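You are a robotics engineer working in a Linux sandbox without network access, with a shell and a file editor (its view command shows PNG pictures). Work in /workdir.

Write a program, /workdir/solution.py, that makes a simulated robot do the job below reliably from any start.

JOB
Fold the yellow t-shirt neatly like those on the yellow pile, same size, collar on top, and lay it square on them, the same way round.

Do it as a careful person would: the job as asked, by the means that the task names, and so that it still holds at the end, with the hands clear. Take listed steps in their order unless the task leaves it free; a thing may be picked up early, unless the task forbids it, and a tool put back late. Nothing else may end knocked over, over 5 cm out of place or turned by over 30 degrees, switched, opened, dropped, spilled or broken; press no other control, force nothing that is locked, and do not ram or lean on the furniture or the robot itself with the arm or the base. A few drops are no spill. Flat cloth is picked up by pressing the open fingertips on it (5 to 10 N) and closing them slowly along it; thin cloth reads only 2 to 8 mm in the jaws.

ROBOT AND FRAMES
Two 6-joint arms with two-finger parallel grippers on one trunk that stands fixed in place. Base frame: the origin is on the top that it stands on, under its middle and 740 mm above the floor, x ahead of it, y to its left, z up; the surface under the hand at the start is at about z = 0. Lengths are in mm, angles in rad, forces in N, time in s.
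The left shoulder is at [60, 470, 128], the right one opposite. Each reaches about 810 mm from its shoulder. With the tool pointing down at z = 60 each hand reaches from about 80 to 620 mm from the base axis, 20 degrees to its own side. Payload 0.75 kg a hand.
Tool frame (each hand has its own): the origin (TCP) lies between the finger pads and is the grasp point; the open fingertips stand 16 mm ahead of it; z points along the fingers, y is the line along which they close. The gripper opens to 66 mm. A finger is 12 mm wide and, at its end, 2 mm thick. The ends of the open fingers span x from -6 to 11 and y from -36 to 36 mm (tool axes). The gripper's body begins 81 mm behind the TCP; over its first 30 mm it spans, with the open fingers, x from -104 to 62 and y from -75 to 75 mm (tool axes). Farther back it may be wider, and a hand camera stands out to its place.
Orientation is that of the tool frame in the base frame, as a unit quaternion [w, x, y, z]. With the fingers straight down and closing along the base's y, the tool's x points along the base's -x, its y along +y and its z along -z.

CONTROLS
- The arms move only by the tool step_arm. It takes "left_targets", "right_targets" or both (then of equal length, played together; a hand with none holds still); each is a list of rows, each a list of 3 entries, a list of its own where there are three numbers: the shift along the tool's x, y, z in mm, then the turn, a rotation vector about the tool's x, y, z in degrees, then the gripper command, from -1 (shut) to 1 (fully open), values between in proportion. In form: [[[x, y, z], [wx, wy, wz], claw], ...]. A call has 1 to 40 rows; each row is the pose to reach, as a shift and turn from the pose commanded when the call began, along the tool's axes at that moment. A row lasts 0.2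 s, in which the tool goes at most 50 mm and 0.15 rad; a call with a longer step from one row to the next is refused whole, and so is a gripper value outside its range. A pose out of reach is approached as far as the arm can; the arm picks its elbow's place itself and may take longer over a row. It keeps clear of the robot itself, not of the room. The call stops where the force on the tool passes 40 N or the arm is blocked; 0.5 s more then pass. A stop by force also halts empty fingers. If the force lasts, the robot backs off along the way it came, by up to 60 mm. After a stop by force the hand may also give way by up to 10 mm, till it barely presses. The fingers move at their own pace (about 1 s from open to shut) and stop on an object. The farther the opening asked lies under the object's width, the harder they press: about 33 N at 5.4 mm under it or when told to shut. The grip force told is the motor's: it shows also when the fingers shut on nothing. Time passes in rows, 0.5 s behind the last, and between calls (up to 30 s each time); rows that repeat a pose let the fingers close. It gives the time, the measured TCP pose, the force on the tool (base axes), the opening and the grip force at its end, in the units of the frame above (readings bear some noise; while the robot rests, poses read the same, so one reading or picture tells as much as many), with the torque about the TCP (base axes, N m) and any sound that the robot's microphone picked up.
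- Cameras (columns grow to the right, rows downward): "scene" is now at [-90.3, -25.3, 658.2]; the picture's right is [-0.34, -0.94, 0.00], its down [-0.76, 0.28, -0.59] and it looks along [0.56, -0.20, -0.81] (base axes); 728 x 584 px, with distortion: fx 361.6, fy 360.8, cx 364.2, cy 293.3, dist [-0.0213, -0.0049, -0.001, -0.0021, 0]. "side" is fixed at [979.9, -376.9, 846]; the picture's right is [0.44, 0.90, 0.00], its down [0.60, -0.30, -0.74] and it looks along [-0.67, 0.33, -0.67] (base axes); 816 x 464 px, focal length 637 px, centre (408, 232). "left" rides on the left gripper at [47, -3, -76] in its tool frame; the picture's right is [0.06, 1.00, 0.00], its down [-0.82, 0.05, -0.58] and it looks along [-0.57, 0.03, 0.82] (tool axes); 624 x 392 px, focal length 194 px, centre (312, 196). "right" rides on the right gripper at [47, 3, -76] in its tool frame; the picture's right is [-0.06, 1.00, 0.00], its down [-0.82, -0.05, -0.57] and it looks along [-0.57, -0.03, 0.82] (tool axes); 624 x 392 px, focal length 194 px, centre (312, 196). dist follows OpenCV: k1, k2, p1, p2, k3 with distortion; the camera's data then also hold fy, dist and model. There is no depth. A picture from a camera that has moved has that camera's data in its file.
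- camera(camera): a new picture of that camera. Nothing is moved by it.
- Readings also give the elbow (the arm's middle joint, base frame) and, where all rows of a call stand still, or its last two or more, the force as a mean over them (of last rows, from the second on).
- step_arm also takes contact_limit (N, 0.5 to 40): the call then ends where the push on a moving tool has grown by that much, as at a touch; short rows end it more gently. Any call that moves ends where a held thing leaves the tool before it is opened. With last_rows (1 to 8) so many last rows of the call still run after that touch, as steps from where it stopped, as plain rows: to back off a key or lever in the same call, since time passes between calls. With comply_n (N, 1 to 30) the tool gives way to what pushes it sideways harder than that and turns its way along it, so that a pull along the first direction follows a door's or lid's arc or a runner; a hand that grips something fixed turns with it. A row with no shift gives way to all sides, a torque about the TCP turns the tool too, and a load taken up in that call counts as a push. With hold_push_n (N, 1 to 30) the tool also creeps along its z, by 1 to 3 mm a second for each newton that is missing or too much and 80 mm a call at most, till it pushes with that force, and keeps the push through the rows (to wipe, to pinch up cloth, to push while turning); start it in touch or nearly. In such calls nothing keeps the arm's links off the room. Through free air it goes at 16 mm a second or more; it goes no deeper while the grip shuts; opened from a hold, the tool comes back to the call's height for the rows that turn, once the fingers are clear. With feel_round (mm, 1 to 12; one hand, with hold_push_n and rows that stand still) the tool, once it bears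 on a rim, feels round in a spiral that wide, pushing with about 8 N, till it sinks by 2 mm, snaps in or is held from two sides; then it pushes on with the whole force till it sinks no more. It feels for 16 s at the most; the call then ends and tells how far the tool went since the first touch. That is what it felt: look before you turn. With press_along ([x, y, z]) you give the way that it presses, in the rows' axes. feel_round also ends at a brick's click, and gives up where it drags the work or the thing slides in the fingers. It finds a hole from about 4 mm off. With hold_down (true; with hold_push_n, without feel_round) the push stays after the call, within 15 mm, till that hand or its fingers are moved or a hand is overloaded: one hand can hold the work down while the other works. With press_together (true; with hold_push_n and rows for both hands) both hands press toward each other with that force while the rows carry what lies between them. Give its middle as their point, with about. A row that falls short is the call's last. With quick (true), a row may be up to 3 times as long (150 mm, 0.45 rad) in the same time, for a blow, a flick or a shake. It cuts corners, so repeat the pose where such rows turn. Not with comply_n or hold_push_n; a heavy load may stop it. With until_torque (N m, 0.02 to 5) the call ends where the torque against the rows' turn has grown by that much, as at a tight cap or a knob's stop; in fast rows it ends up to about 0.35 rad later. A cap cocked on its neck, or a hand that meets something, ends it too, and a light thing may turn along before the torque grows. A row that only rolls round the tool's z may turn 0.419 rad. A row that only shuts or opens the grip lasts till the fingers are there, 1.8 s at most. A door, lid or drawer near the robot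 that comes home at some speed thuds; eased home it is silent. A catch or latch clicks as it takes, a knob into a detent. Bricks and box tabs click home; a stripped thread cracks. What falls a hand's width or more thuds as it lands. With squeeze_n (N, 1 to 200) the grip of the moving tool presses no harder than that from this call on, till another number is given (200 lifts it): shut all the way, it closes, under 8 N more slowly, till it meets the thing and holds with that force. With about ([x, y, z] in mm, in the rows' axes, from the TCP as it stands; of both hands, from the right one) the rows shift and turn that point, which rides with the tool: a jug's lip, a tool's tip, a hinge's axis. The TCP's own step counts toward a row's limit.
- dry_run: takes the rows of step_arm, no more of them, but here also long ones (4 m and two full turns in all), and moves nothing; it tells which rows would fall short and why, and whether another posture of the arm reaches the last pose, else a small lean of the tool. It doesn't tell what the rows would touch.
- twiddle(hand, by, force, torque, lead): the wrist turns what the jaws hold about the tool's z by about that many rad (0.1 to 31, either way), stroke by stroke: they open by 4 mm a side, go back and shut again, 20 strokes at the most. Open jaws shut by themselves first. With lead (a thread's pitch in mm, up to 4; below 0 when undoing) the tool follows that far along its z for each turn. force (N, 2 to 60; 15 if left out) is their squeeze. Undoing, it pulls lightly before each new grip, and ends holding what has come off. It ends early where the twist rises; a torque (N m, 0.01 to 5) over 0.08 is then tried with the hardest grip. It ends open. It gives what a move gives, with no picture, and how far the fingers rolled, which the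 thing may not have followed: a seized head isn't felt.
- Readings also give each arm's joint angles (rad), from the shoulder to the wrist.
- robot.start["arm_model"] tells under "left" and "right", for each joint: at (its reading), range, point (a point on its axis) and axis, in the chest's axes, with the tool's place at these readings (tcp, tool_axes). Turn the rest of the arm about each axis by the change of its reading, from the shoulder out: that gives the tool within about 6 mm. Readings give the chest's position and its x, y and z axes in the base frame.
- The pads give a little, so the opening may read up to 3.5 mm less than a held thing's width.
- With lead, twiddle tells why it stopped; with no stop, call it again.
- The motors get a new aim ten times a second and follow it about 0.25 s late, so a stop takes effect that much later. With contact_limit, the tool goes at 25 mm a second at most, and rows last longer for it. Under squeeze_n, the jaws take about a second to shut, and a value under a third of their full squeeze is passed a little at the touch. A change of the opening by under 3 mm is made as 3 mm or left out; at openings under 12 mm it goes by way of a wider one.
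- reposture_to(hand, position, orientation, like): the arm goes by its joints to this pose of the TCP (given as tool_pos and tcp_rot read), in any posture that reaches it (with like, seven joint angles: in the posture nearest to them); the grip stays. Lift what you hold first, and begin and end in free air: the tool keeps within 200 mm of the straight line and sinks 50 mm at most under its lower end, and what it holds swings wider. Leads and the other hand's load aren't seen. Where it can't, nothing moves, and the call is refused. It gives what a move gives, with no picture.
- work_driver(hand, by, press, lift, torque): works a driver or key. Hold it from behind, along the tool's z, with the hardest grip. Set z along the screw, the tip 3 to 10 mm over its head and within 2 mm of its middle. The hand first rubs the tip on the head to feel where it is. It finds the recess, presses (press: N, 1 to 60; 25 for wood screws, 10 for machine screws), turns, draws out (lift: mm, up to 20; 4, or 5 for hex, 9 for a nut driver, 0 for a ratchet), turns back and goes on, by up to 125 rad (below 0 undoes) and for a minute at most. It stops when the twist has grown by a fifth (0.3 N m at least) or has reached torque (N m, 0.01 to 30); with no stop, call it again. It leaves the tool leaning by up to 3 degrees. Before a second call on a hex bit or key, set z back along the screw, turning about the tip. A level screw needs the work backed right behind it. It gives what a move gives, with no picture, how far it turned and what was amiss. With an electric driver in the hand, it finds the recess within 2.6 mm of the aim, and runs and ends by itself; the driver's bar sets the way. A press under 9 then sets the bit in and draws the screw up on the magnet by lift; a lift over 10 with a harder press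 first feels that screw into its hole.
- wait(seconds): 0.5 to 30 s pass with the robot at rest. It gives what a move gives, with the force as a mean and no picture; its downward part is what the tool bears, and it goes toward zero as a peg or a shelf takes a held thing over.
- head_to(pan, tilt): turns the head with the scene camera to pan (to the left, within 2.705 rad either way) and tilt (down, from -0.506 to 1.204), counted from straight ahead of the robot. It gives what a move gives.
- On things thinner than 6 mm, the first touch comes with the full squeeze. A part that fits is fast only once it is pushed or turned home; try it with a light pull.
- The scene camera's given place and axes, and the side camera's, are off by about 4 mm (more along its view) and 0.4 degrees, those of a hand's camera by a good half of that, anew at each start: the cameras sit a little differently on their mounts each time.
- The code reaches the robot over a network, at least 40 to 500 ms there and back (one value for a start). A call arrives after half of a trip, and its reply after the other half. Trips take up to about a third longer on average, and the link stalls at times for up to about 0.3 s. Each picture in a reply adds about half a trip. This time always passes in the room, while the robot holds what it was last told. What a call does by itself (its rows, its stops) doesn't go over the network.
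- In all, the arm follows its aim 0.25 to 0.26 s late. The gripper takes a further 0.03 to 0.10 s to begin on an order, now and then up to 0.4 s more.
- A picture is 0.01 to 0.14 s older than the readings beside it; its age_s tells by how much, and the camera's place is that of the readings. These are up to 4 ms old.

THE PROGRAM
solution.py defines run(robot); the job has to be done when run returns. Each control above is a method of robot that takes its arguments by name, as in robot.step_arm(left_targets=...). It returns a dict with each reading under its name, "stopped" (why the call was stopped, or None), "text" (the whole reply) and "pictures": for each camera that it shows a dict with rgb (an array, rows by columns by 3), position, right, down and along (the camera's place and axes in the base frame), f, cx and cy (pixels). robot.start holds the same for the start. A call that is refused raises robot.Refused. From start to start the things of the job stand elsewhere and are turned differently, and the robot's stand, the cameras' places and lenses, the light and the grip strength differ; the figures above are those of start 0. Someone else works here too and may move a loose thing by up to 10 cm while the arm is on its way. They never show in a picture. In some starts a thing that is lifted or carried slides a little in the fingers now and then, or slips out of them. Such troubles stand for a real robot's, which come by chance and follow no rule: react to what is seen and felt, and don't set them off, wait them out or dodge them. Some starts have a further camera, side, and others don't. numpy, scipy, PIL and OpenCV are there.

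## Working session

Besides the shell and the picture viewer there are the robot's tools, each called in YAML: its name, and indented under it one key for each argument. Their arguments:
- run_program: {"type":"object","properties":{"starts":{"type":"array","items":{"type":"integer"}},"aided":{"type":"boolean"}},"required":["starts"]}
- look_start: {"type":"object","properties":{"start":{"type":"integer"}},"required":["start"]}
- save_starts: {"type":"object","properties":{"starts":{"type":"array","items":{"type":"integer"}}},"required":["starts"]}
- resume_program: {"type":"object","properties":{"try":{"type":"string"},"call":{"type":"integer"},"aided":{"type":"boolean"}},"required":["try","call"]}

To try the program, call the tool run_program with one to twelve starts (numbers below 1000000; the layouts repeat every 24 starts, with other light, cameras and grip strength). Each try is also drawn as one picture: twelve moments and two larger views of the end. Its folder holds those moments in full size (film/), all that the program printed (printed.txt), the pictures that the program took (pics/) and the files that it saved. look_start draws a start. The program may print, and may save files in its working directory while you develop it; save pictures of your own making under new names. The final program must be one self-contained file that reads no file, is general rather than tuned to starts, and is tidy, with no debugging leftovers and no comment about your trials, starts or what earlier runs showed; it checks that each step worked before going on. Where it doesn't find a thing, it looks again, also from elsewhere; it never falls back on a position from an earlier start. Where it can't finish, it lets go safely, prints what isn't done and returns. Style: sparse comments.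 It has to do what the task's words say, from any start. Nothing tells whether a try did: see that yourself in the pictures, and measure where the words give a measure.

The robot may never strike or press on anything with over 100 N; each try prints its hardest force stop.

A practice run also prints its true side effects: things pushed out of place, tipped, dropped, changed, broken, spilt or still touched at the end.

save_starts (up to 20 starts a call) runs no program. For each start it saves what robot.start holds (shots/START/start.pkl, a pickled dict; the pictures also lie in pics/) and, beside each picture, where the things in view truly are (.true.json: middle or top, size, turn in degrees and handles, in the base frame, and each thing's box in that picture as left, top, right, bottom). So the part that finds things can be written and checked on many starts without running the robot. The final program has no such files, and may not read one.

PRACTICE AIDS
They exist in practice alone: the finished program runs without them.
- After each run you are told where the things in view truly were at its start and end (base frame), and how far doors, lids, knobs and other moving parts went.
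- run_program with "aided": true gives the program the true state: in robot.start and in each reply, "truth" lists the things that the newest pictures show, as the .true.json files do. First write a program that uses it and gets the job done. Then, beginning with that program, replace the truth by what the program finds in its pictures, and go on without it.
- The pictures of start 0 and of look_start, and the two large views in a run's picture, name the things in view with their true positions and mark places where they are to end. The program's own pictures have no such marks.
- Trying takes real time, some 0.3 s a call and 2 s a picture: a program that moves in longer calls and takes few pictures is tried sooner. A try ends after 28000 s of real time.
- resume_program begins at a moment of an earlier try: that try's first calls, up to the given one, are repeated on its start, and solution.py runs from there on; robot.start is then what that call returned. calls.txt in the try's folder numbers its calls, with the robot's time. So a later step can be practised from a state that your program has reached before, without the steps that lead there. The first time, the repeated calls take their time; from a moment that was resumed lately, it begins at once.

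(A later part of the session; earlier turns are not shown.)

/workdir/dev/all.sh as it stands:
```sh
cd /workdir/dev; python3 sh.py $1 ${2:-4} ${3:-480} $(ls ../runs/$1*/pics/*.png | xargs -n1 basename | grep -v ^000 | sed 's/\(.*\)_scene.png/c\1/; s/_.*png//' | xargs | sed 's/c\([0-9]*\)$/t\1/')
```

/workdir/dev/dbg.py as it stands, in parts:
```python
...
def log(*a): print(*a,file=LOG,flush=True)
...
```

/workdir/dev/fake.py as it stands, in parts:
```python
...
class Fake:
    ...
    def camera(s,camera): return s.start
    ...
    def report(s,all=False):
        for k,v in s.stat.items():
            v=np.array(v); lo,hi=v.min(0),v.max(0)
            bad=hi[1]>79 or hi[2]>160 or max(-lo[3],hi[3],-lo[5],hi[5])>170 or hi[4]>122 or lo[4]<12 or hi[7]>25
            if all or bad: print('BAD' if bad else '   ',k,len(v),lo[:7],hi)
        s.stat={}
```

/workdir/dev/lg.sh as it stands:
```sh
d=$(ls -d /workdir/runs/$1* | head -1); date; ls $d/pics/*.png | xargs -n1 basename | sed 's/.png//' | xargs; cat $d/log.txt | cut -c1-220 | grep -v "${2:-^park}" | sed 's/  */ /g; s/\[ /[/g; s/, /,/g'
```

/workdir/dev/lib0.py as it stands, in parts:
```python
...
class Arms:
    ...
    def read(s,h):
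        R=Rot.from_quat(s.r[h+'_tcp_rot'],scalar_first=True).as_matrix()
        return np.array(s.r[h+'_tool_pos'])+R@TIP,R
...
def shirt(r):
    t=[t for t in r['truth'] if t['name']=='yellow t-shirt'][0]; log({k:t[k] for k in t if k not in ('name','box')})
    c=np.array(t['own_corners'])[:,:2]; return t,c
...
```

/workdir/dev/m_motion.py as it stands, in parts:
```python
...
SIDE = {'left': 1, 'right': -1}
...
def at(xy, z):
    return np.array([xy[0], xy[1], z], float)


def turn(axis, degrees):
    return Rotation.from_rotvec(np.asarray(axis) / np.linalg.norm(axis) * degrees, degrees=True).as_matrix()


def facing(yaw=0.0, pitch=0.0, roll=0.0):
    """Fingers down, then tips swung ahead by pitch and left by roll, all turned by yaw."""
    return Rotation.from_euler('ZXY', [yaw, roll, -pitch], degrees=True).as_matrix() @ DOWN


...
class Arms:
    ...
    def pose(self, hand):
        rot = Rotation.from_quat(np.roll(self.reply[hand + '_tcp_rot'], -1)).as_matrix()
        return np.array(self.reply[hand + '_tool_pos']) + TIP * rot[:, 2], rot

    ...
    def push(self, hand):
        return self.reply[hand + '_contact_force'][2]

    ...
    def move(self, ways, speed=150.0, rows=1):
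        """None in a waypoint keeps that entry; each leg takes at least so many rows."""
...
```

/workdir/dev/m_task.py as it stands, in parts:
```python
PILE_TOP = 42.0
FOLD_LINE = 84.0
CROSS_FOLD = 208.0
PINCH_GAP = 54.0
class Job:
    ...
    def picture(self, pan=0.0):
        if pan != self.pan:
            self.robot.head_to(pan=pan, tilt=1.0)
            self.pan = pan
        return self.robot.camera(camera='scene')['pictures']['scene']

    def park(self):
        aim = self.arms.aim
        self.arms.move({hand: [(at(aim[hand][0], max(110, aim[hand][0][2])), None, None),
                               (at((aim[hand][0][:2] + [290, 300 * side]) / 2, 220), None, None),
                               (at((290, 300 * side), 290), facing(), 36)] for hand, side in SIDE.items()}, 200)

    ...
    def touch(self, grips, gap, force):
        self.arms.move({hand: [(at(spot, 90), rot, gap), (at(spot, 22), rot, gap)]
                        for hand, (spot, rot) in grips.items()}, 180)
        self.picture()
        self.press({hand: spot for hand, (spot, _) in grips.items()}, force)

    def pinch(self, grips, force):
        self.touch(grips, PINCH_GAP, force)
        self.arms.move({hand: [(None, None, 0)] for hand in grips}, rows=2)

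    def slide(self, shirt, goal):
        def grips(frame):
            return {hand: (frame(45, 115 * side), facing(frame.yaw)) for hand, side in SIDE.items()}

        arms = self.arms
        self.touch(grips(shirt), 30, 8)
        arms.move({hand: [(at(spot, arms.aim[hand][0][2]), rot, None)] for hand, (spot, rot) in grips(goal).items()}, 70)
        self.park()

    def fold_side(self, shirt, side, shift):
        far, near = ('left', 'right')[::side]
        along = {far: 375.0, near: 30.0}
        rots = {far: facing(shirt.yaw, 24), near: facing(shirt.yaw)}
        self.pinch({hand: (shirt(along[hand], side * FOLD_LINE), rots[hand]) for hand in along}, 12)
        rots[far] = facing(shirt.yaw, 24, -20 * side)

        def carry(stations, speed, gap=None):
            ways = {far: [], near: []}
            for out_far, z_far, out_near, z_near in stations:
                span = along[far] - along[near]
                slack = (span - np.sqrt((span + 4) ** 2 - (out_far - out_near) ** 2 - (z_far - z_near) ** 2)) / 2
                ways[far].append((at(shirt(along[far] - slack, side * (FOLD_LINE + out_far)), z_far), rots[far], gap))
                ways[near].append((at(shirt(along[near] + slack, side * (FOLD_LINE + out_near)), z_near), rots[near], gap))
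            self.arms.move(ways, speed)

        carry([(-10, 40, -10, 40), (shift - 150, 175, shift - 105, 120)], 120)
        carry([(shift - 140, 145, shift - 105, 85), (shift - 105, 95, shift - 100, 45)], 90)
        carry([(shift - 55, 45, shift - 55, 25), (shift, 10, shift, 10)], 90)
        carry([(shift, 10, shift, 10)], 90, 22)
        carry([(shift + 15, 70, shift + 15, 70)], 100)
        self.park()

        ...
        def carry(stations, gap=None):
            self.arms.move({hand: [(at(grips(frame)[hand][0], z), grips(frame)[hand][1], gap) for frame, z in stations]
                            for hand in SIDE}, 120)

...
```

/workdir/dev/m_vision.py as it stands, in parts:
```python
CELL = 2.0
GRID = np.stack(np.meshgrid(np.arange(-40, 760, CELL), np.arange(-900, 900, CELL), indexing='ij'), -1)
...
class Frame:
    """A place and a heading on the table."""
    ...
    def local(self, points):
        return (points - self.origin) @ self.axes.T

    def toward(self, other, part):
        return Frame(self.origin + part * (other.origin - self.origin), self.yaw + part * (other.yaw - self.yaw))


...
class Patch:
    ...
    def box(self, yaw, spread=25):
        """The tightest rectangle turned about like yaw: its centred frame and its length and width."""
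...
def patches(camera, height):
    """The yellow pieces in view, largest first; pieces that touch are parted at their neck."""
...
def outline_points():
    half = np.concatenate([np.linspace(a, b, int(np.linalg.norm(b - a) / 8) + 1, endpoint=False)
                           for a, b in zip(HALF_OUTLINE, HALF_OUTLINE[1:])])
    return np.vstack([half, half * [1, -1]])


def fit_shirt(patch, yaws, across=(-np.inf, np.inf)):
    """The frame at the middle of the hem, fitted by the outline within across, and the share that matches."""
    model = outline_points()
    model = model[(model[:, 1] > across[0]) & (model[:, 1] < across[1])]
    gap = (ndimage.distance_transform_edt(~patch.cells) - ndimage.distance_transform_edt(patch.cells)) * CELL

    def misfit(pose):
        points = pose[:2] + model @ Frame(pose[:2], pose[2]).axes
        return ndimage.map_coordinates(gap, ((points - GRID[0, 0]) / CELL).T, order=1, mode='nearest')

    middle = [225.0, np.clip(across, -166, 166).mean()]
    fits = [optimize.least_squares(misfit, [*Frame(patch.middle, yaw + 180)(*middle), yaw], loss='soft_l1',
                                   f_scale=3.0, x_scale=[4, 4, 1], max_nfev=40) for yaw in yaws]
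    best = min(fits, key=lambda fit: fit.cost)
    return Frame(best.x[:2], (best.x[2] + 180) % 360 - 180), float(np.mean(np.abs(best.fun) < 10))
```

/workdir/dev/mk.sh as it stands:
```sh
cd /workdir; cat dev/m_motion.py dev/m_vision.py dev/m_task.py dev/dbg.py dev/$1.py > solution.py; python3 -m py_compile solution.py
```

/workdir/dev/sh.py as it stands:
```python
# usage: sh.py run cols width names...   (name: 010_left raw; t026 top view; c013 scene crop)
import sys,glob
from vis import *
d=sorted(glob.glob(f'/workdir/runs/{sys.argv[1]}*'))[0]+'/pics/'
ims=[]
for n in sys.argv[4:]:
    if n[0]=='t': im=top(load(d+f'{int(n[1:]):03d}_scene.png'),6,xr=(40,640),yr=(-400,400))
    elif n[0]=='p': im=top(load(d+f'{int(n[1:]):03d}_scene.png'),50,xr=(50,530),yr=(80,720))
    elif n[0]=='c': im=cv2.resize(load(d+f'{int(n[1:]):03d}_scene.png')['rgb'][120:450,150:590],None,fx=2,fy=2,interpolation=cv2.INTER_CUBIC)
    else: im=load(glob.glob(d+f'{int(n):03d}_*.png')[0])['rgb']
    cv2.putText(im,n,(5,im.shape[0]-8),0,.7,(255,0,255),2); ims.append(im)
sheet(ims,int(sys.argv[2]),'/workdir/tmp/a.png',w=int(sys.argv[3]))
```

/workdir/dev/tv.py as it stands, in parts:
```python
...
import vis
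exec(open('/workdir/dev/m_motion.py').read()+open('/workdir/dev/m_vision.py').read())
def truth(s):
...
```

View /workdir/tmp/a.png

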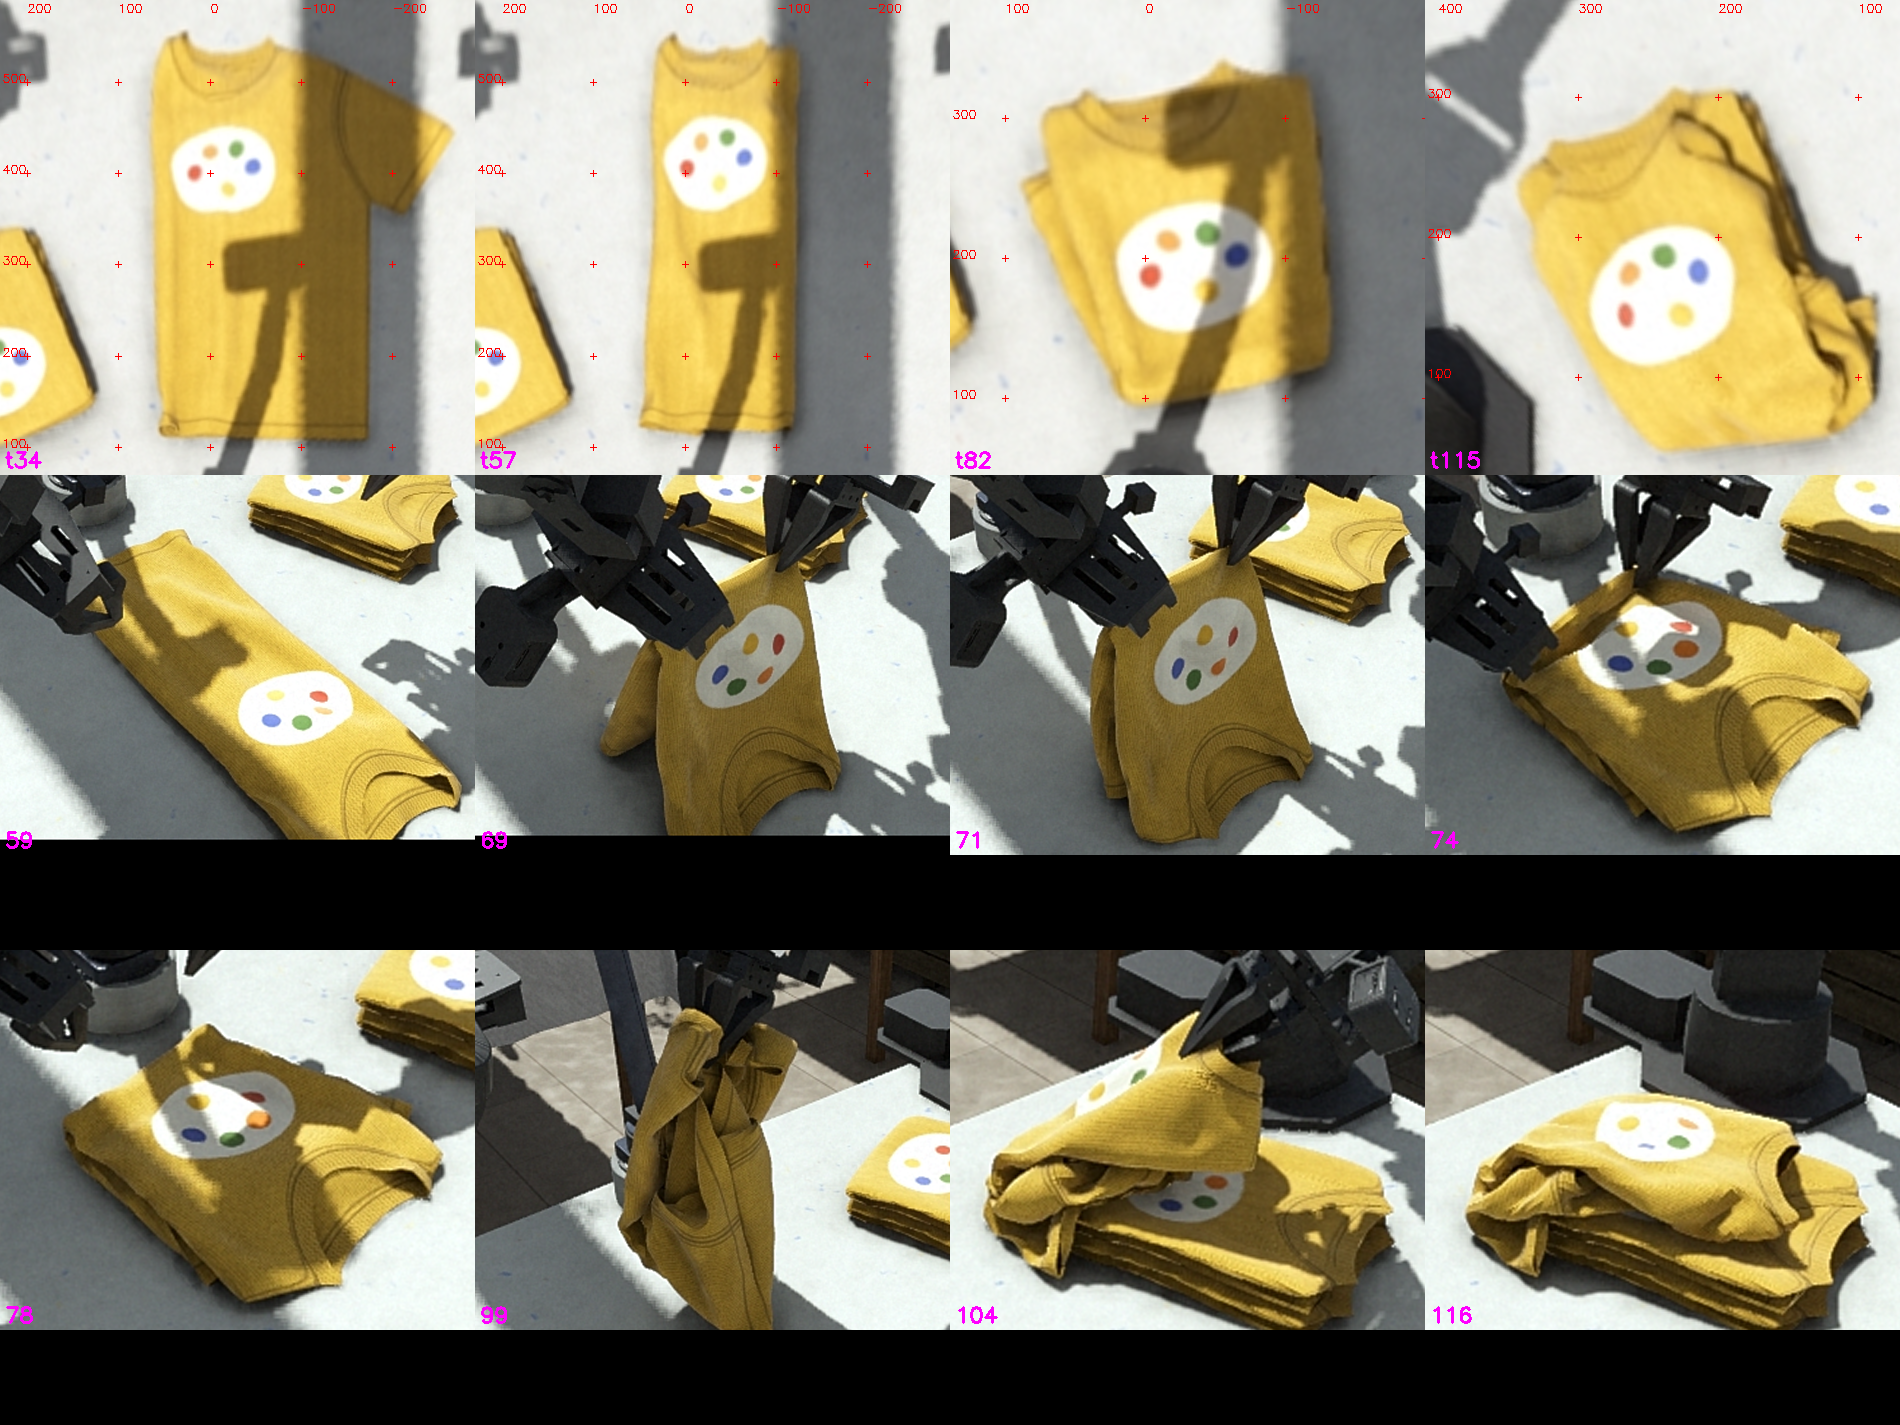

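```bash
cd /workdir
cp dev/m_task.py dev/old_task_sidesfirst.py
python3 - <<'E'
p='/workdir/dev/m_vision.py'; s=open(p).read()
i=s.index('def fit_shirt')
s=s[:i]+'''def fit_shirt(patch, guesses, shown=lambda along, across: along > -1):
    """The frame at the middle of the hem, fitted by the part of the outline that shows, and the share that matches."""
    model = outline_points()
    model = model[shown(*model.T)]
    gap = (ndimage.distance_transform_edt(~patch.cells) - ndimage.distance_transform_edt(patch.cells)) * CELL

    def misfit(pose):
        points = pose[:2] + model @ Frame(pose[:2], pose[2]).axes
        return ndimage.map_coordinates(gap, ((points - GRID[0, 0]) / CELL).T, order=1, mode='nearest')

    fits = [optimize.least_squares(misfit, [*guess.origin, guess.yaw], loss='soft_l1', f_scale=3.0,
                                   x_scale=[4, 4, 1], max_nfev=40) for guess in guesses]
    best = min(fits, key=lambda fit: fit.cost)
    return Frame(best.x[:2], (best.x[2] + 180) % 360 - 180), float(np.mean(np.abs(best.fun) < 10))
'''
s=s.replace('''    def toward(self''','''    def moved(self, along, across=0.0, spin=0.0):
        return Frame(self(along, across), self.yaw + spin)

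    def toward(self''')
open(p,'w').write(s)
p='/workdir/dev/m_task.py'; s=open(p).read()
i=s.index('    def fold_side')
s=s[:i]+'''    def carry(self, grips, stations, speed=120.0, gap=None):
        """Takes the hands through (frame, height, tilt) stations; grips places them in each."""
        ways = {}
        for frame, height, tilt in stations:
            for hand, (spot, rot) in grips(frame, tilt).items():
                ways.setdefault(hand, []).append((at(spot, height), rot, gap))
        self.arms.move(ways, speed)

    def fold_hem(self, shirt):
        def grips(frame, tilt=0.0):
            swing = turn(at(frame.axes[1], 0), -tilt)
            return {hand: (frame(0, 122 * side), swing @ facing(frame.yaw - 90 * side, 10)) for hand, side in SIDE.items()}

        line = shirt.moved(CROSS_FOLD)
        top = BENCH.moved(245)
        self.pinch(grips(line), 11)
        self.carry(grips, [(line, 50, 0), (Frame((line.origin + top.origin) / 2, line.yaw), 235, 10)])
        self.carry(grips, [(line.toward(top, 0.7), 240, 15), (top, 225, 20)], 150)
        self.carry(grips, [(BENCH.moved(215), 180, 20), (BENCH.moved(160), 150, 20), (BENCH.moved(90), 85, 20)])
        self.carry(grips, [(BENCH.moved(25), 12, 20)])
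        self.carry(grips, [(BENCH.moved(25), 12, 20)], gap=30)
        self.carry(grips, [(BENCH, 32, 20), (BENCH, 80, 10)])
        self.park()

    def fold_side(self, shirt, side, floor):
        def grips(frame, tilt=0.0):
            return {'left': (frame(385), facing(frame.yaw, -18, -side * tilt)),
                    'right': (frame(245), facing(frame.yaw, 22, -side * tilt))}

        def path(*points):
            return [(line.moved(0, side * out), floor + height, tilt) for out, height, tilt in points]

        line = shirt.moved(0, side * FOLD_LINE)
        self.pinch(grips(line), 13)
        self.carry(grips, path((-8, 40, 0), (-150, 162, 15)))
        self.carry(grips, path((-105, 138, 20), (-60, 105, 20)), 100)
        self.carry(grips, path((-15, 58, 20), (35, 12, 20)), 100)
        self.carry(grips, path((35, 12, 20)), gap=30)
        self.carry(grips, path((58, 32, 20), (58, 80, 10)))
        self.park()

    def scoop(self, way, depth):
        """way stands at the clamp point and heads out through the edge."""
        arms, hand = self.arms, 'left'
        rot = facing(way.yaw - 90, 0, -55)
        lower = 34 * rot[:, 1] * np.sign(rot[2, 1])
        arms.move({hand: [(at(way(depth + 25), 110) + lower, rot, 66), (at(way(depth + 22), 16) + lower, rot, 66)]}, 180)
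        self.picture()
        rest, z = arms.push(hand), 4.0
        while z > -25:
            z -= 4
            arms.move({hand: [(at(way(depth + 22), z) + lower, rot, 66)]}, 50)
            if arms.push(hand) - rest > 2.5:
                break
        arms.move({hand: [(at(way(depth - 25), z) + lower, rot, 66)]}, 50)
        arms.move({hand: [(at(way(0), z) + lower, rot, 66)]}, 50)
        arms.move({hand: [(at(way(0), 14), rot, 0)]}, 50, rows=6)
        arms.move({hand: [(None, None, 0)]})

    def lay(self, way, goal, hang):
        def grips(frame, tilt):
            return {'left': (frame.origin, facing(frame.yaw - 90, 0, -tilt))}

        clear = hang + PILE_TOP + 45
        self.carry(grips, [(way.moved(-0.15 * hang), 0.5 * hang, 40), (way.moved(-0.6 * hang), clear, 5)])
        self.carry(grips, [(goal.moved(-hang - 35), clear, 5)], 130)
        self.carry(grips, [(goal.moved(-hang - 15), PILE_TOP + hang + 10, 15),
                           (goal.moved(-0.55 * hang), PILE_TOP + 0.7 * hang, 40)], 100)
        self.carry(grips, [(goal, PILE_TOP + 14, 52)], 100)
        self.carry(grips, [(goal, PILE_TOP + 20, 52)], gap=30)
        self.carry(grips, [(goal.moved(105), PILE_TOP + 20, 45), (goal.moved(110), PILE_TOP + 100, 20)], 100)
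        self.park()
'''
s=s.replace('FOLD_LINE = 84.0','FOLD_LINE = 91.0').replace('CROSS_FOLD = 208.0','CROSS_FOLD = 214.0\nBENCH = Frame((275, -150), 70)')
open(p,'w').write(s)
E
cd dev && python3 - <<'E'
from fake import *
R=Fake(); J=Job(R); J.park()
for s in [((233,-89),-3),((144,174),-12),((163,57),16),((167,-113),12)]:
    J.fold_hem(Frame(*s)); R.report(1)
s=BENCH.moved(-CROSS_FOLD)
J.fold_side(s,1,0); R.report(1)
J.fold_side(s.moved(0,60),-1,8); R.report(1)
w=s.moved(335,15,75); print(w.origin,w.yaw,w(100+177),w(100+102))
J.scoop(w,80); R.report(1)
for p in [(350,330,3),(215,247,23),(222,267,26),(213,255,-8),(244,300,-11),(248,255,-19),(331,404,26),(374,592,4)]:
    J.scoop(w,80); R.stat={}; print(p)
    J.lay(w,Frame(p[:2],p[2]).moved(0,15,75),110); R.report(1)
E
```

```text
    ('park', 'left') 39 [-85.  -2.  26.  -0.  82. -63. 464.] [-36.  56.  80.  14. 104. -36. 590.  11.   0.]
    ('park', 'right') 39 [  30.   -3.   62.   -0.   72. -132.  448.] [ 50.  24.  85.  15. 104.  50. 520.   8.   0.]
    ('fold_hem', 'left') 67 [-87.   2.  26.  -8.  73. -64. 473.] [-38.  69.  77.  20. 102.  49. 590.   9.   0.]
    ('fold_hem', 'right') 67 [  29.   -0.   26.   -1.   48. -148.  405.] [ 46.  54.  96.  27. 100.  30. 590.  13.   0.]
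    ('fold_hem', 'left') 68 [-87.  -2.  26. -13.  48. -64. 381.] [-29.  69. 102.  20. 102.  81. 590.  10.   0.]
    ('fold_hem', 'right') 68 [  30.    1.   26.   -7.   48. -148.  405.] [ 62.  54.  96.  27. 101.  34. 590.  13.   0.]
    ('park', 'left') 31 [-85.  -2.  26.   0.  82. -63. 464.] [-36.  56.  80.  14. 104. -36. 590.  11.   0.]
    ('park', 'right') 31 [  30.   -3.   77.   -0.   72. -132.  448.] [ 37.  24.  85.  15. 104.  36. 475.   8.   0.]
    ('fold_hem', 'left') 64 [-87.  -2.  26.  -9.  39. -64. 339.] [-37.  69. 112.  20. 102.  44. 590.  10.   0.]
    ('fold_hem', 'right') 64 [  30.    2.   26.    0.   48. -148.  405.] [ 53.  61.  96.  27. 101.  31. 590.  13.   0.]
    ('park', 'left') 31 [-85.  -2.  26.   0.  82. -63. 464.] [-36.  56.  80.  14. 104. -36. 590.  11.   0.]
    ('park', 'right') 31 [  30.   -3.   77.   -0.   72. -132.  448.] [ 37.  24.  85.  15. 104.  36. 475.   8.   0.]
    ('fold_hem', 'left') 65 [-87.   0.  26.  -5.  53. -64. 461.] [-39.  69.  81.  20. 102.  27. 590.  10.   0.]
    ('fold_hem', 'right') 65 [  30.    0.   26.    0.   48. -148.  405.] [ 46.  54.  96.  27. 101.  30. 590.  13.   0.]
    ('park', 'left') 31 [-85.  -2.  26.   0.  82. -63. 464.] [-36.  56.  80.  14. 104. -36. 590.  11.   0.]
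    ('park', 'right') 31 [  30.   -3.   77.   -0.   72. -132.  448.] [ 37.  24.  85.  15. 104.  36. 475.   8.   0.]
    ('fold_side', 'left') 49 [ -75.    0.   49.  -20.   22. -151.  346.] [-39.  41. 110.  12. 101. -46. 552.  11.   0.]
    ('fold_side', 'right') 49 [ 41.  -4.  82. -43.  21. -16. 328.] [ 91.  24. 114.   1.  98.  46. 458.   9.   0.]
    ('park', 'left') 17 [ -70.   -6.   77.  -11.   48. -135.  391.] [-36.  13. 100.   0. 104. -36. 475.   8.   0.]
    ('park', 'right') 17 [ 36. -12.  77. -20.  49.  -4. 367.] [ 86.  11. 105.  -0. 104.  36. 475.   6.   0.]
    ('fold_side', 'left') 49 [ -58.    3.   26.  -26.   59. -128.  476.] [-39.  69.  76.  -2. 101. -45. 590.   8.   0.]
    ('fold_side', 'right') 50 [ 32.  -1.  81.  -0.  26. -55. 351.] [ 66.  31. 109.  38.  98.  32. 461.   8.   0.]
    ('park', 'left') 18 [ -47.   -2.   26.  -22.   82. -120.  473.] [-36.  57.  78.   0. 104. -36. 590.  10.   0.]
    ('park', 'right') 18 [ 29.  -3.  77.  -0.  58. -43. 421.] [ 37.  20.  92.  24. 104.  36. 475.   8.   0.]
[302. -31.] 145.0 [ 75. 128.] [137.  85.]
BAD ('scoop', 'left') 34 [ -86.   -7.   82.   -3.   31. -172.  352.] [-40.  42. 109.  95.  96. 170. 457. 342.   0.]
(350, 330, 3)
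BAD ('lay', 'left') 45 [ -75.    5.   26.  -51.   30. -174.  330.] [ 21.  54. 114.  78.  84. 166. 590. 340.   0.]
    ('park', 'left') 8 [-37.  -6.  77. -20.  81. -36. 398.] [  9.   7.  98.   0. 104.  26. 475.  12.   0.]
    ('park', 'right') 8 [ 37.  -4.  77.  -0.  90.  36. 419.] [ 37.  -1.  93.  -0. 104.  36. 475.   6.   0.]
(215, 247, 23)
BAD ('lay', 'left') 43 [ -75.  -35.   26.  -83.   30. -174.  140.] [ 22.  54. 153.  78.  83. 166. 590. 340.   0.]
    ('park', 'left') 8 [-37. -35.  77. -19.  77. -36. 253.] [-13.  -1. 131.   0. 104. -17. 475.   9.   0.]
    ('park', 'right') 8 [ 37.  -4.  77.  -0.  90.  36. 419.] [ 37.  -1.  93.  -0. 104.  36. 475.   6.   0.]
(222, 267, 26)
BAD ('lay', 'left') 44 [ -75.  -36.   26.  -79.   30. -174.  136.] [ 31.  54. 154.  78.  83. 166. 590. 340.   0.]
    ('park', 'left') 8 [-37. -36.  77. -20.  79. -36. 250.] [ -4.  -1. 131.   0. 104. -12. 475.   9.   0.]
    ('park', 'right') 8 [ 37.  -4.  77.  -0.  90.  36. 419.] [ 37.  -1.  93.  -0. 104.  36. 475.   6.   0.]
(213, 255, -8)
BAD ('lay', 'left') 46 [ -75.  -12.   26.  -57.   30. -174.  232.] [  8.  54. 135.  78.  83. 166. 590. 340.   0.]
    ('park', 'left') 9 [-37. -12.  77. -20.  80. -36. 318.] [ -8.  -1. 117.   0. 104.  20. 475.  10.   0.]
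    ('park', 'right') 9 [ 37.  -4.  77.  -0.  90.  36. 419.] [ 37.  -1.  93.  -0. 104.  36. 475.   6.   0.]
(244, 300, -11)
BAD ('lay', 'left') 46 [ -75.   -9.   26.  -48.   30. -174.  265.] [ 14.  54. 128.  78.  83. 166. 590. 340.   0.]
    ('park', 'left') 9 [-37.  -7.  77. -19.  83. -36. 347.] [  2.  -1. 110.   0. 104.  32. 475.  11.   0.]
    ('park', 'right') 9 [ 37.  -4.  77.  -0.  90.  36. 419.] [ 37.  -1.  93.  -0. 104.  36. 475.   6.   0.]
(248, 255, -19)
BAD ('lay', 'left') 47 [ -75.   -2.   26.  -49.   30. -174.  297.] [  2.  54. 121.  78.  83. 166. 590. 340.   0.]
    ('park', 'left') 10 [-37.  -4.  77. -19.  82. -36. 372.] [ -9.   1. 104.   0. 104.  29. 475.   9.   0.]
    ('park', 'right') 10 [ 37.  -4.  77.  -0.  90.  36. 419.] [ 37.  -1.  93.  -0. 104.  36. 475.   6.   0.]
(331, 404, 26)
BAD ('lay', 'left') 48 [ -75.   -5.   26.  -54.   30. -174.  264.] [ 43.  54. 128.  78.  83. 166. 590. 340.   0.]
    ('park', 'left') 9 [-37. -15.  77. -20.  80. -36. 343.] [ 29.  -1. 111.   0. 104.  23. 475.  12.   0.]
    ('park', 'right') 9 [ 37.  -4.  77.  -0.  90.  36. 419.] [ 37.  -1.  93.  -0. 104.  36. 475.   5.   0.]
(374, 592, 4)
BAD ('lay', 'left') 55 [ -75.   -3.   26.  -29.   30. -174.  390.] [ 47.  54. 100.  78. 110. 166. 590. 340.   0.]
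    ('park', 'left') 13 [-37.  -7.  63. -17.  97. -36. 423.] [ 42.  33.  91.   0. 104.  53. 517.  12.   0.]
    ('park', 'right') 13 [ 37.  -4.  77.  -0.  90.  36. 419.] [ 37.  -1.  93.  -0. 104.  36. 475.   3.   0.]
```

```bash
cd /workdir && python3 - <<'E'
p='/workdir/dev/m_task.py'; s=open(p).read()
i=s.index('    def slide'); j=s.index('    def carry')
s=s[:i]+'''    def slide(self, bundle, goal):
        def grips(frame):
            return {'left': (frame(62), facing(frame.yaw, -20)), 'right': (frame(-62), facing(frame.yaw, 28))}

        arms = self.arms
        self.touch(grips(bundle), 40, 7)
        arms.move({hand: [(at(grips(frame)[hand][0], arms.aim[hand][0][2]), grips(frame)[hand][1], None)
                          for frame in (bundle.toward(goal, 0.5), goal)] for hand in SIDE}, 70)
        self.park()

'''+s[j:]
s=s.replace("(goal.moved(105), PILE_TOP + 20, 45)","(goal.moved(100), PILE_TOP + 20, 38)")
open(p,'w').write(s)
E
cat > dev/f3.py <<'E'
def prof(s,p,us):
    L=s.local(p.points); return [(u,int(L[abs(L[:,0]-u)<8,1].min(initial=0)),int(L[abs(L[:,0]-u)<8,1].max(initial=0))) for u in us],'u',[(v,int(L[abs(L[:,1]-v)<8,0].min(initial=999)),int(L[abs(L[:,1]-v)<8,0].max(initial=0))) for v in (-70,0,70)]
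def run(robot):
    CAMS.update(fold_side=['side'],fold_hem=['side'],scoop=['left'],lay=['side'])
    J=Job(robot); J.park()
    def see(z=3): return patches(J.picture(0.15),z)
    pile=patches(J.picture(0.15),42)[1]; pb,ps=pile.box(0,44); P=Frame(pile.motif,pb.yaw+1).moved(44); log('pile',P,ps)
    def mine(z=3): return max(see(z),key=lambda p:np.linalg.norm(p.middle-P.origin))
    p=mine(); s,q=fit_shirt(p,[Frame(p.middle,a).moved(-230) for a in (-30,0,30)]); log('shirt',s,q)
    J.fold_hem(s)
    p=mine(6); s,q=fit_shirt(p,[Frame(p.motif,70).moved(-294)],lambda u,v:u>235); log('half',s,q,s.local(p.motif),prof(s,p,(235,300,390)))
    if q<.7: return
    J.fold_side(s,1,0)
    p=mine(8); s,q=fit_shirt(p,[Frame(p.motif,70).moved(-294)],lambda u,v:(u>235)&(v<60)); log('third',s,q,s.local(p.motif),prof(s,p,(235,300,390)))
    if q<.7: return
    J.fold_side(s,-1,6)
    p=mine(15); b,sz=p.box(70); log('bundle',b,sz,b.local(p.motif),prof(b,p,(-90,0,80)))
    if sz[1]>220: return
    J.slide(b,Frame((330,-110),35))
    p=mine(15); b,sz=p.box(35); log('bundle',b,sz,b.local(p.motif),prof(b,p,(-90,0,80)))
    if sz[1]>220: return
    J.scoop(b.moved(0,sz[1]/2-78,75),80)
    J.lay(b.moved(0,sz[1]/2-78,75),P.moved(0,sz[1]/2-78,75),110)
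    J.picture(0.15); robot.camera(camera='side')
E
cd dev && python3 - <<'E'
from fake import *
R=Fake(); J=Job(R); J.park()
b=Frame((330,-110),35)
J.slide(Frame((316,-36),70),b); R.report(1)
w=b.moved(0,15,75); print(w.origin,w.yaw,w(100+177),w(100+102))
J.scoop(w,80); R.report(1)
for p in [(350,330,3),(215,247,23),(222,267,26),(248,255,-19),(374,592,4)]:
    J.scoop(w,80); R.stat={}; print(p)
    J.lay(w,Frame(p[:2],p[2]).moved(0,15,75),110); R.report(1)
E
bash mk.sh f3
```

```text
    ('park', 'left') 24 [-53.  -2.  26. -22.  74. -89. 472.] [-36.  66.  78.   0. 104. -36. 590.  13.   1.]
    ('park', 'right') 24 [ 36. -13.  62. -30.  26.  21. 314.] [ 63.  18. 118.   0. 104.  53. 520.   8.   1.]
    ('slide', 'left') 24 [ -53.    2.   26.  -22.   53. -115.  471.] [-38.  71.  78.  -2. 101. -45. 590.  10.   0.]
    ('slide', 'right') 24 [ 39.  -2.  81. -41.  13. -37. 302.] [ 63.  27. 120.  24.  98.  65. 460.  16.   0.]
[321. -98.] 110.0 [227. 163.] [252.  92.]
BAD ('scoop', 'left') 33 [ -64.   -2.   78. -155.    5.  -56.  366.] [-39.  49. 106.  -4.  97.  71. 470.  43.   0.]
(350, 330, 3)
BAD ('lay', 'left') 48 [-66.   5.  26. -51.   7. -86. 330.] [ 17.  59. 114.  -0.  84.  48. 590.  30.   0.]
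    ('park', 'left') 8 [-37.  -6.  77. -20.  81. -36. 398.] [  9.   7.  98.   0. 104.  26. 475.  12.   0.]
    ('park', 'right') 8 [ 36.  -4.  77.  -0.  90.  36. 419.] [ 36.  -1.  93.   0. 104.  36. 475.   6.   0.]
(215, 247, 23)
BAD ('lay', 'left') 46 [-66. -35.  26. -83.   7. -86. 143.] [ 11.  59. 153.  -0.  83.  42. 590.  30.   0.]
    ('park', 'left') 8 [-37. -35.  77. -19.  77. -36. 253.] [-13.  -1. 131.   0. 104. -17. 475.   9.   0.]
    ('park', 'right') 8 [ 36.  -4.  77.   0.  90.  36. 419.] [ 36.  -1.  93.   0. 104.  36. 475.   6.   0.]
(222, 267, 26)
BAD ('lay', 'left') 47 [-66. -36.  26. -79.   7. -86. 137.] [ 20.  59. 154.  -0.  82.  42. 590.  30.   0.]
    ('park', 'left') 8 [-37. -36.  77. -20.  79. -36. 250.] [ -4.  -1. 131.   0. 104. -12. 475.   9.   0.]
    ('park', 'right') 8 [ 36.  -4.  77.   0.  90.  36. 419.] [ 36.  -1.  93.   0. 104.  36. 475.   6.   0.]
(248, 255, -19)
BAD ('lay', 'left') 48 [-68.  -2.  26. -49.   7. -86. 297.] [ -1.  59. 121.  -0.  83.  51. 590.  30.   0.]
    ('park', 'left') 10 [-37.  -4.  77. -19.  82. -36. 372.] [ -9.   1. 104.   0. 104.  29. 475.   9.   0.]
    ('park', 'right') 10 [ 36.  -4.  77.  -0.  90.  36. 419.] [ 36.  -1.  93.   0. 104.  36. 475.   6.   0.]
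(374, 592, 4)
BAD ('lay', 'left') 59 [-66.  -3.  26. -45.   7. -86. 390.] [ 46.  59. 100.  -0. 103.  59. 590.  30.   0.]
    ('park', 'left') 13 [-37.  -7.  63. -17.  97. -36. 423.] [ 42.  33.  91.   0. 104.  53. 518.  12.   0.]
    ('park', 'right') 13 [ 36.  -4.  77.  -0.  90.  36. 419.] [ 36.  -1.  93.   0. 104.  36. 475.   3.   0.]
```

```bash
cd /workdir && python3 - <<'E'
p='/workdir/dev/m_task.py'; s=open(p).read()
s=s.replace("""            return {'left': (frame(62), facing(frame.yaw, -20)), 'right': (frame(-62), facing(frame.yaw, 28))}""","""            frame = frame.moved(0, 0, 90 - (bundle.yaw + goal.yaw) / 2)
            return {'left': (frame(58), facing(frame.yaw, -22)), 'right': (frame(-58), facing(frame.yaw, 27))}""")
open(p,'w').write(s)
E
sed -i 's/Frame((330,-110),35)/Frame((310,-120),5)/; s/p.box(35)/p.box(5)/' dev/f3.py
cd dev && python3 - <<'E'
from fake import *
R=Fake(); J=Job(R); J.park()
b=Frame((310,-120),5)
J.slide(Frame((316,-36),70),b); R.report(1)
w=b.moved(0,15,75); print(w.origin,w.yaw,w(100+177),w(100+102))
J.scoop(w,80); R.report(1)
for p in [(215,247,23)]:
    J.scoop(w,80); R.stat={}; print(p)
    J.lay(w,Frame(p[:2],p[2]).moved(0,15,75),110); R.report(1)
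E
bash mk.sh f3
```

```text
    ('park', 'left') 26 [ -55.   -2.   26.  -22.   76. -113.  472.] [-36.  63.  78.   0. 104. -36. 590.  11.   1.]
    ('park', 'right') 26 [ 36. -14.  62.  -0.  20. -18. 291.] [ 53.  18. 123.   8. 104.  50. 520.   9.   1.]
BAD ('slide', 'left') 33 [ -65.   -0.   35.  -21.   32. -179.  432.] [-38.  66.  89.   5. 101. 170. 578. 350.   0.]
BAD ('slide', 'right') 33 [ 37.  -2.  75.   1.  12. -99. 278.] [ 53.  43. 125.  40. 100.  31. 482.  23.   0.]
[ 309. -105.] 80.0 [357. 168.] [344.  94.]
    ('scoop', 'left') 33 [-57.   0.  67. -81.  36. -38. 433.] [-38.  54.  89.  -5.  98.  25. 504.  10.   0.]
(215, 247, 23)
    ('lay', 'left') 46 [-69. -35.  26. -83.  36. -71. 143.] [ 11.  60. 153.  -1.  83.  42. 590.  18.   0.]
    ('park', 'left') 8 [-37. -35.  77. -19.  77. -36. 253.] [-13.  -1. 131.   0. 104. -17. 475.   9.   0.]
    ('park', 'right') 8 [ 36.  -4.  77.  -0.  90.  36. 419.] [ 36.  -1.  93.   0. 104.  36. 475.   6.   0.]
```

run_program:
  starts: [4]
  aided: true

```text
start 4: the program ran to its end; ended at 40 s after 25 calls; force stops 0; side effects: none; picture: runs/012_start4/film.png
truly, at the start (base frame, mm): yellow t-shirt middle [409.0, -70.0, 2.0], its own corners (two of the hem, then the upper outer ends) [[181.0, 100.0, 2.0], [175.0, -232.0, 2.0], [519.0, -324.0, 3.0], [528.0, 180.0, 3.0]], the middle of its top edge [612.0, -74.0, 2.0], 100% lying open; folded yellow t-shirt middle [283.0, 255.0, 31.0], turned -99.0 degrees; folded yellow t-shirt middle [291.0, 241.0, 10.0], turned -102.0 degrees; wooden chest middle [324.0, -455.0, 39.0], turned -90.0 degrees; wooden foot middle [239.0, -510.0, 17.0], turned -90.0 degrees
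truly, at the end (base frame, mm): yellow t-shirt middle [309.0, -51.0, 6.0], its own corners (two of the hem, then the upper outer ends) [[195.0, 96.0, 2.0], [495.0, -18.0, 3.0], [474.0, -87.0, 1.0], [147.0, 20.0, 1.0]], the middle of its top edge [347.0, 58.0, 5.0], 54% lying open; folded yellow t-shirt middle [283.0, 255.0, 31.0], turned -99.0 degrees; folded yellow t-shirt middle [291.0, 241.0, 10.0], turned -102.0 degrees; wooden chest middle [324.0, -455.0, 39.0], turned -90.0 degrees; wooden foot middle [239.0, -510.0, 17.0], turned -90.0 degrees; wooden pelvis middle [325.0, -560.0, 27.0], turned -90.0 degrees; wooden foot middle [239.0, -570.0, 17.0], turned -90.0 degrees
```

```bash
cd /workdir && bash dev/lg.sh 012 && bash dev/all.sh 012 4 480
```

```text
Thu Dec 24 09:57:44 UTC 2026
000_left 000_right 000_scene 000_side 003_scene 004_scene 007_scene 013_side 016_side 018_side 020_side 023_side 025_side 029_scene
 T [[181,100,2],[175,-232,2],[519,-324,3],[528,180,3],[612,-74,2]] 8.0
pile <[288.8 258.1] -9.0> [206.5 186.1]
shirt <[184. -63.8] -1.3> 1.0
touch t7.4 w10 | l [401 53 22] e[-2 -1 4] F[2 -2 4] op 54.2 0 | r [395 -191 22] e[-3 -2 4] F[2 2 5] op 52.8 0 
press t9.8 w17 | l [401 53 -6] e[-1 -3 9] F[3 -4 13] op 54.5 0 | r [395 -191 -6] e[1 1 10] F[-2 -1 16] op 53.1 1 
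press t11.1 w26 | l [401 53 -9] e[-1 -4 12] F[4 -3 17] op 53.4 0 
pinch t17.4 w69 | l [401 53 -9] e[-2 -5 12] F[-1 0 12] op 6.7 4 | r [395 -191 -6] e[2 2 9] F[0 0 16] op 5.8 5 
 T [[207,98,2],[206,-236,2],[499,-321,2],[499,180,2],[590,-71,2]] 29.0
fold_hem t20.5 w88 | l [381 128 235] e[0 -2 1] F[0 -1 -8] op 3.5 32 | r [376 -116 235] e[-1 1 4] F[-11 -12 -9] op 3.5 32 
 T [[348,150,42],[351,-150,44],[340,-158,98],[350,179,98],[385,3,41]] 260.0
fold_hem t23.8 w110 | l [244 122 225] e[-1 0 2] F[-3 16 -9] op 3.2 32 | r [473 38 225] e[-2 -1 3] F[-14 -15 -5] op 3.5 32 
 T [[210,115,29],[508,21,33],[504,5,87],[186,114,86],[362,87,34]] 246.0
fold_hem t26.6 w136 | l [191 -24 85] e[2 0 3] F[-2 26 -5] op 3.2 32 | r [420 -107 85] e[-1 1 -4] F[16 13 -1] op 3.5 32 
 T [[205,100,1],[500,-1,2],[482,-62,1],[156,37,1],[351,77,3]] 106.0
fold_hem t28.3 w145 | l [169 -85 12] e[1 1 5] F[0 4 3] op 3.2 32 | r [398 -168 12] e[-2 0 1] F[14 9 -4] op 3.5 32 
 T [[195,96,2],[496,-18,3],[474,-86,1],[147,20,1],[346,58,5]] 35.0
fold_hem t30.4 w157 | l [169 -85 12] e[1 -2 1] F[0 11 1] op 30.2 0 | r [398 -168 12] e[-2 0 1] F[0 0 1] op 30.4 0 
fold_hem t31.9 w165 | l [160 -108 80] e[0 -3 2] F[3 -33 3] op 30.2 0 | r [390 -192 80] e[-2 0 -4] F[-1 0 -8] op 30.4 0 
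half <[210.2 -348.5] 70.5> 0.6475409836065574 [287.1 0.6] ([(235,-167,165),(300,-212,220),(390,-184,182)],'u',[(-70,215,436),(0,214,429),(70,215,436)])
```

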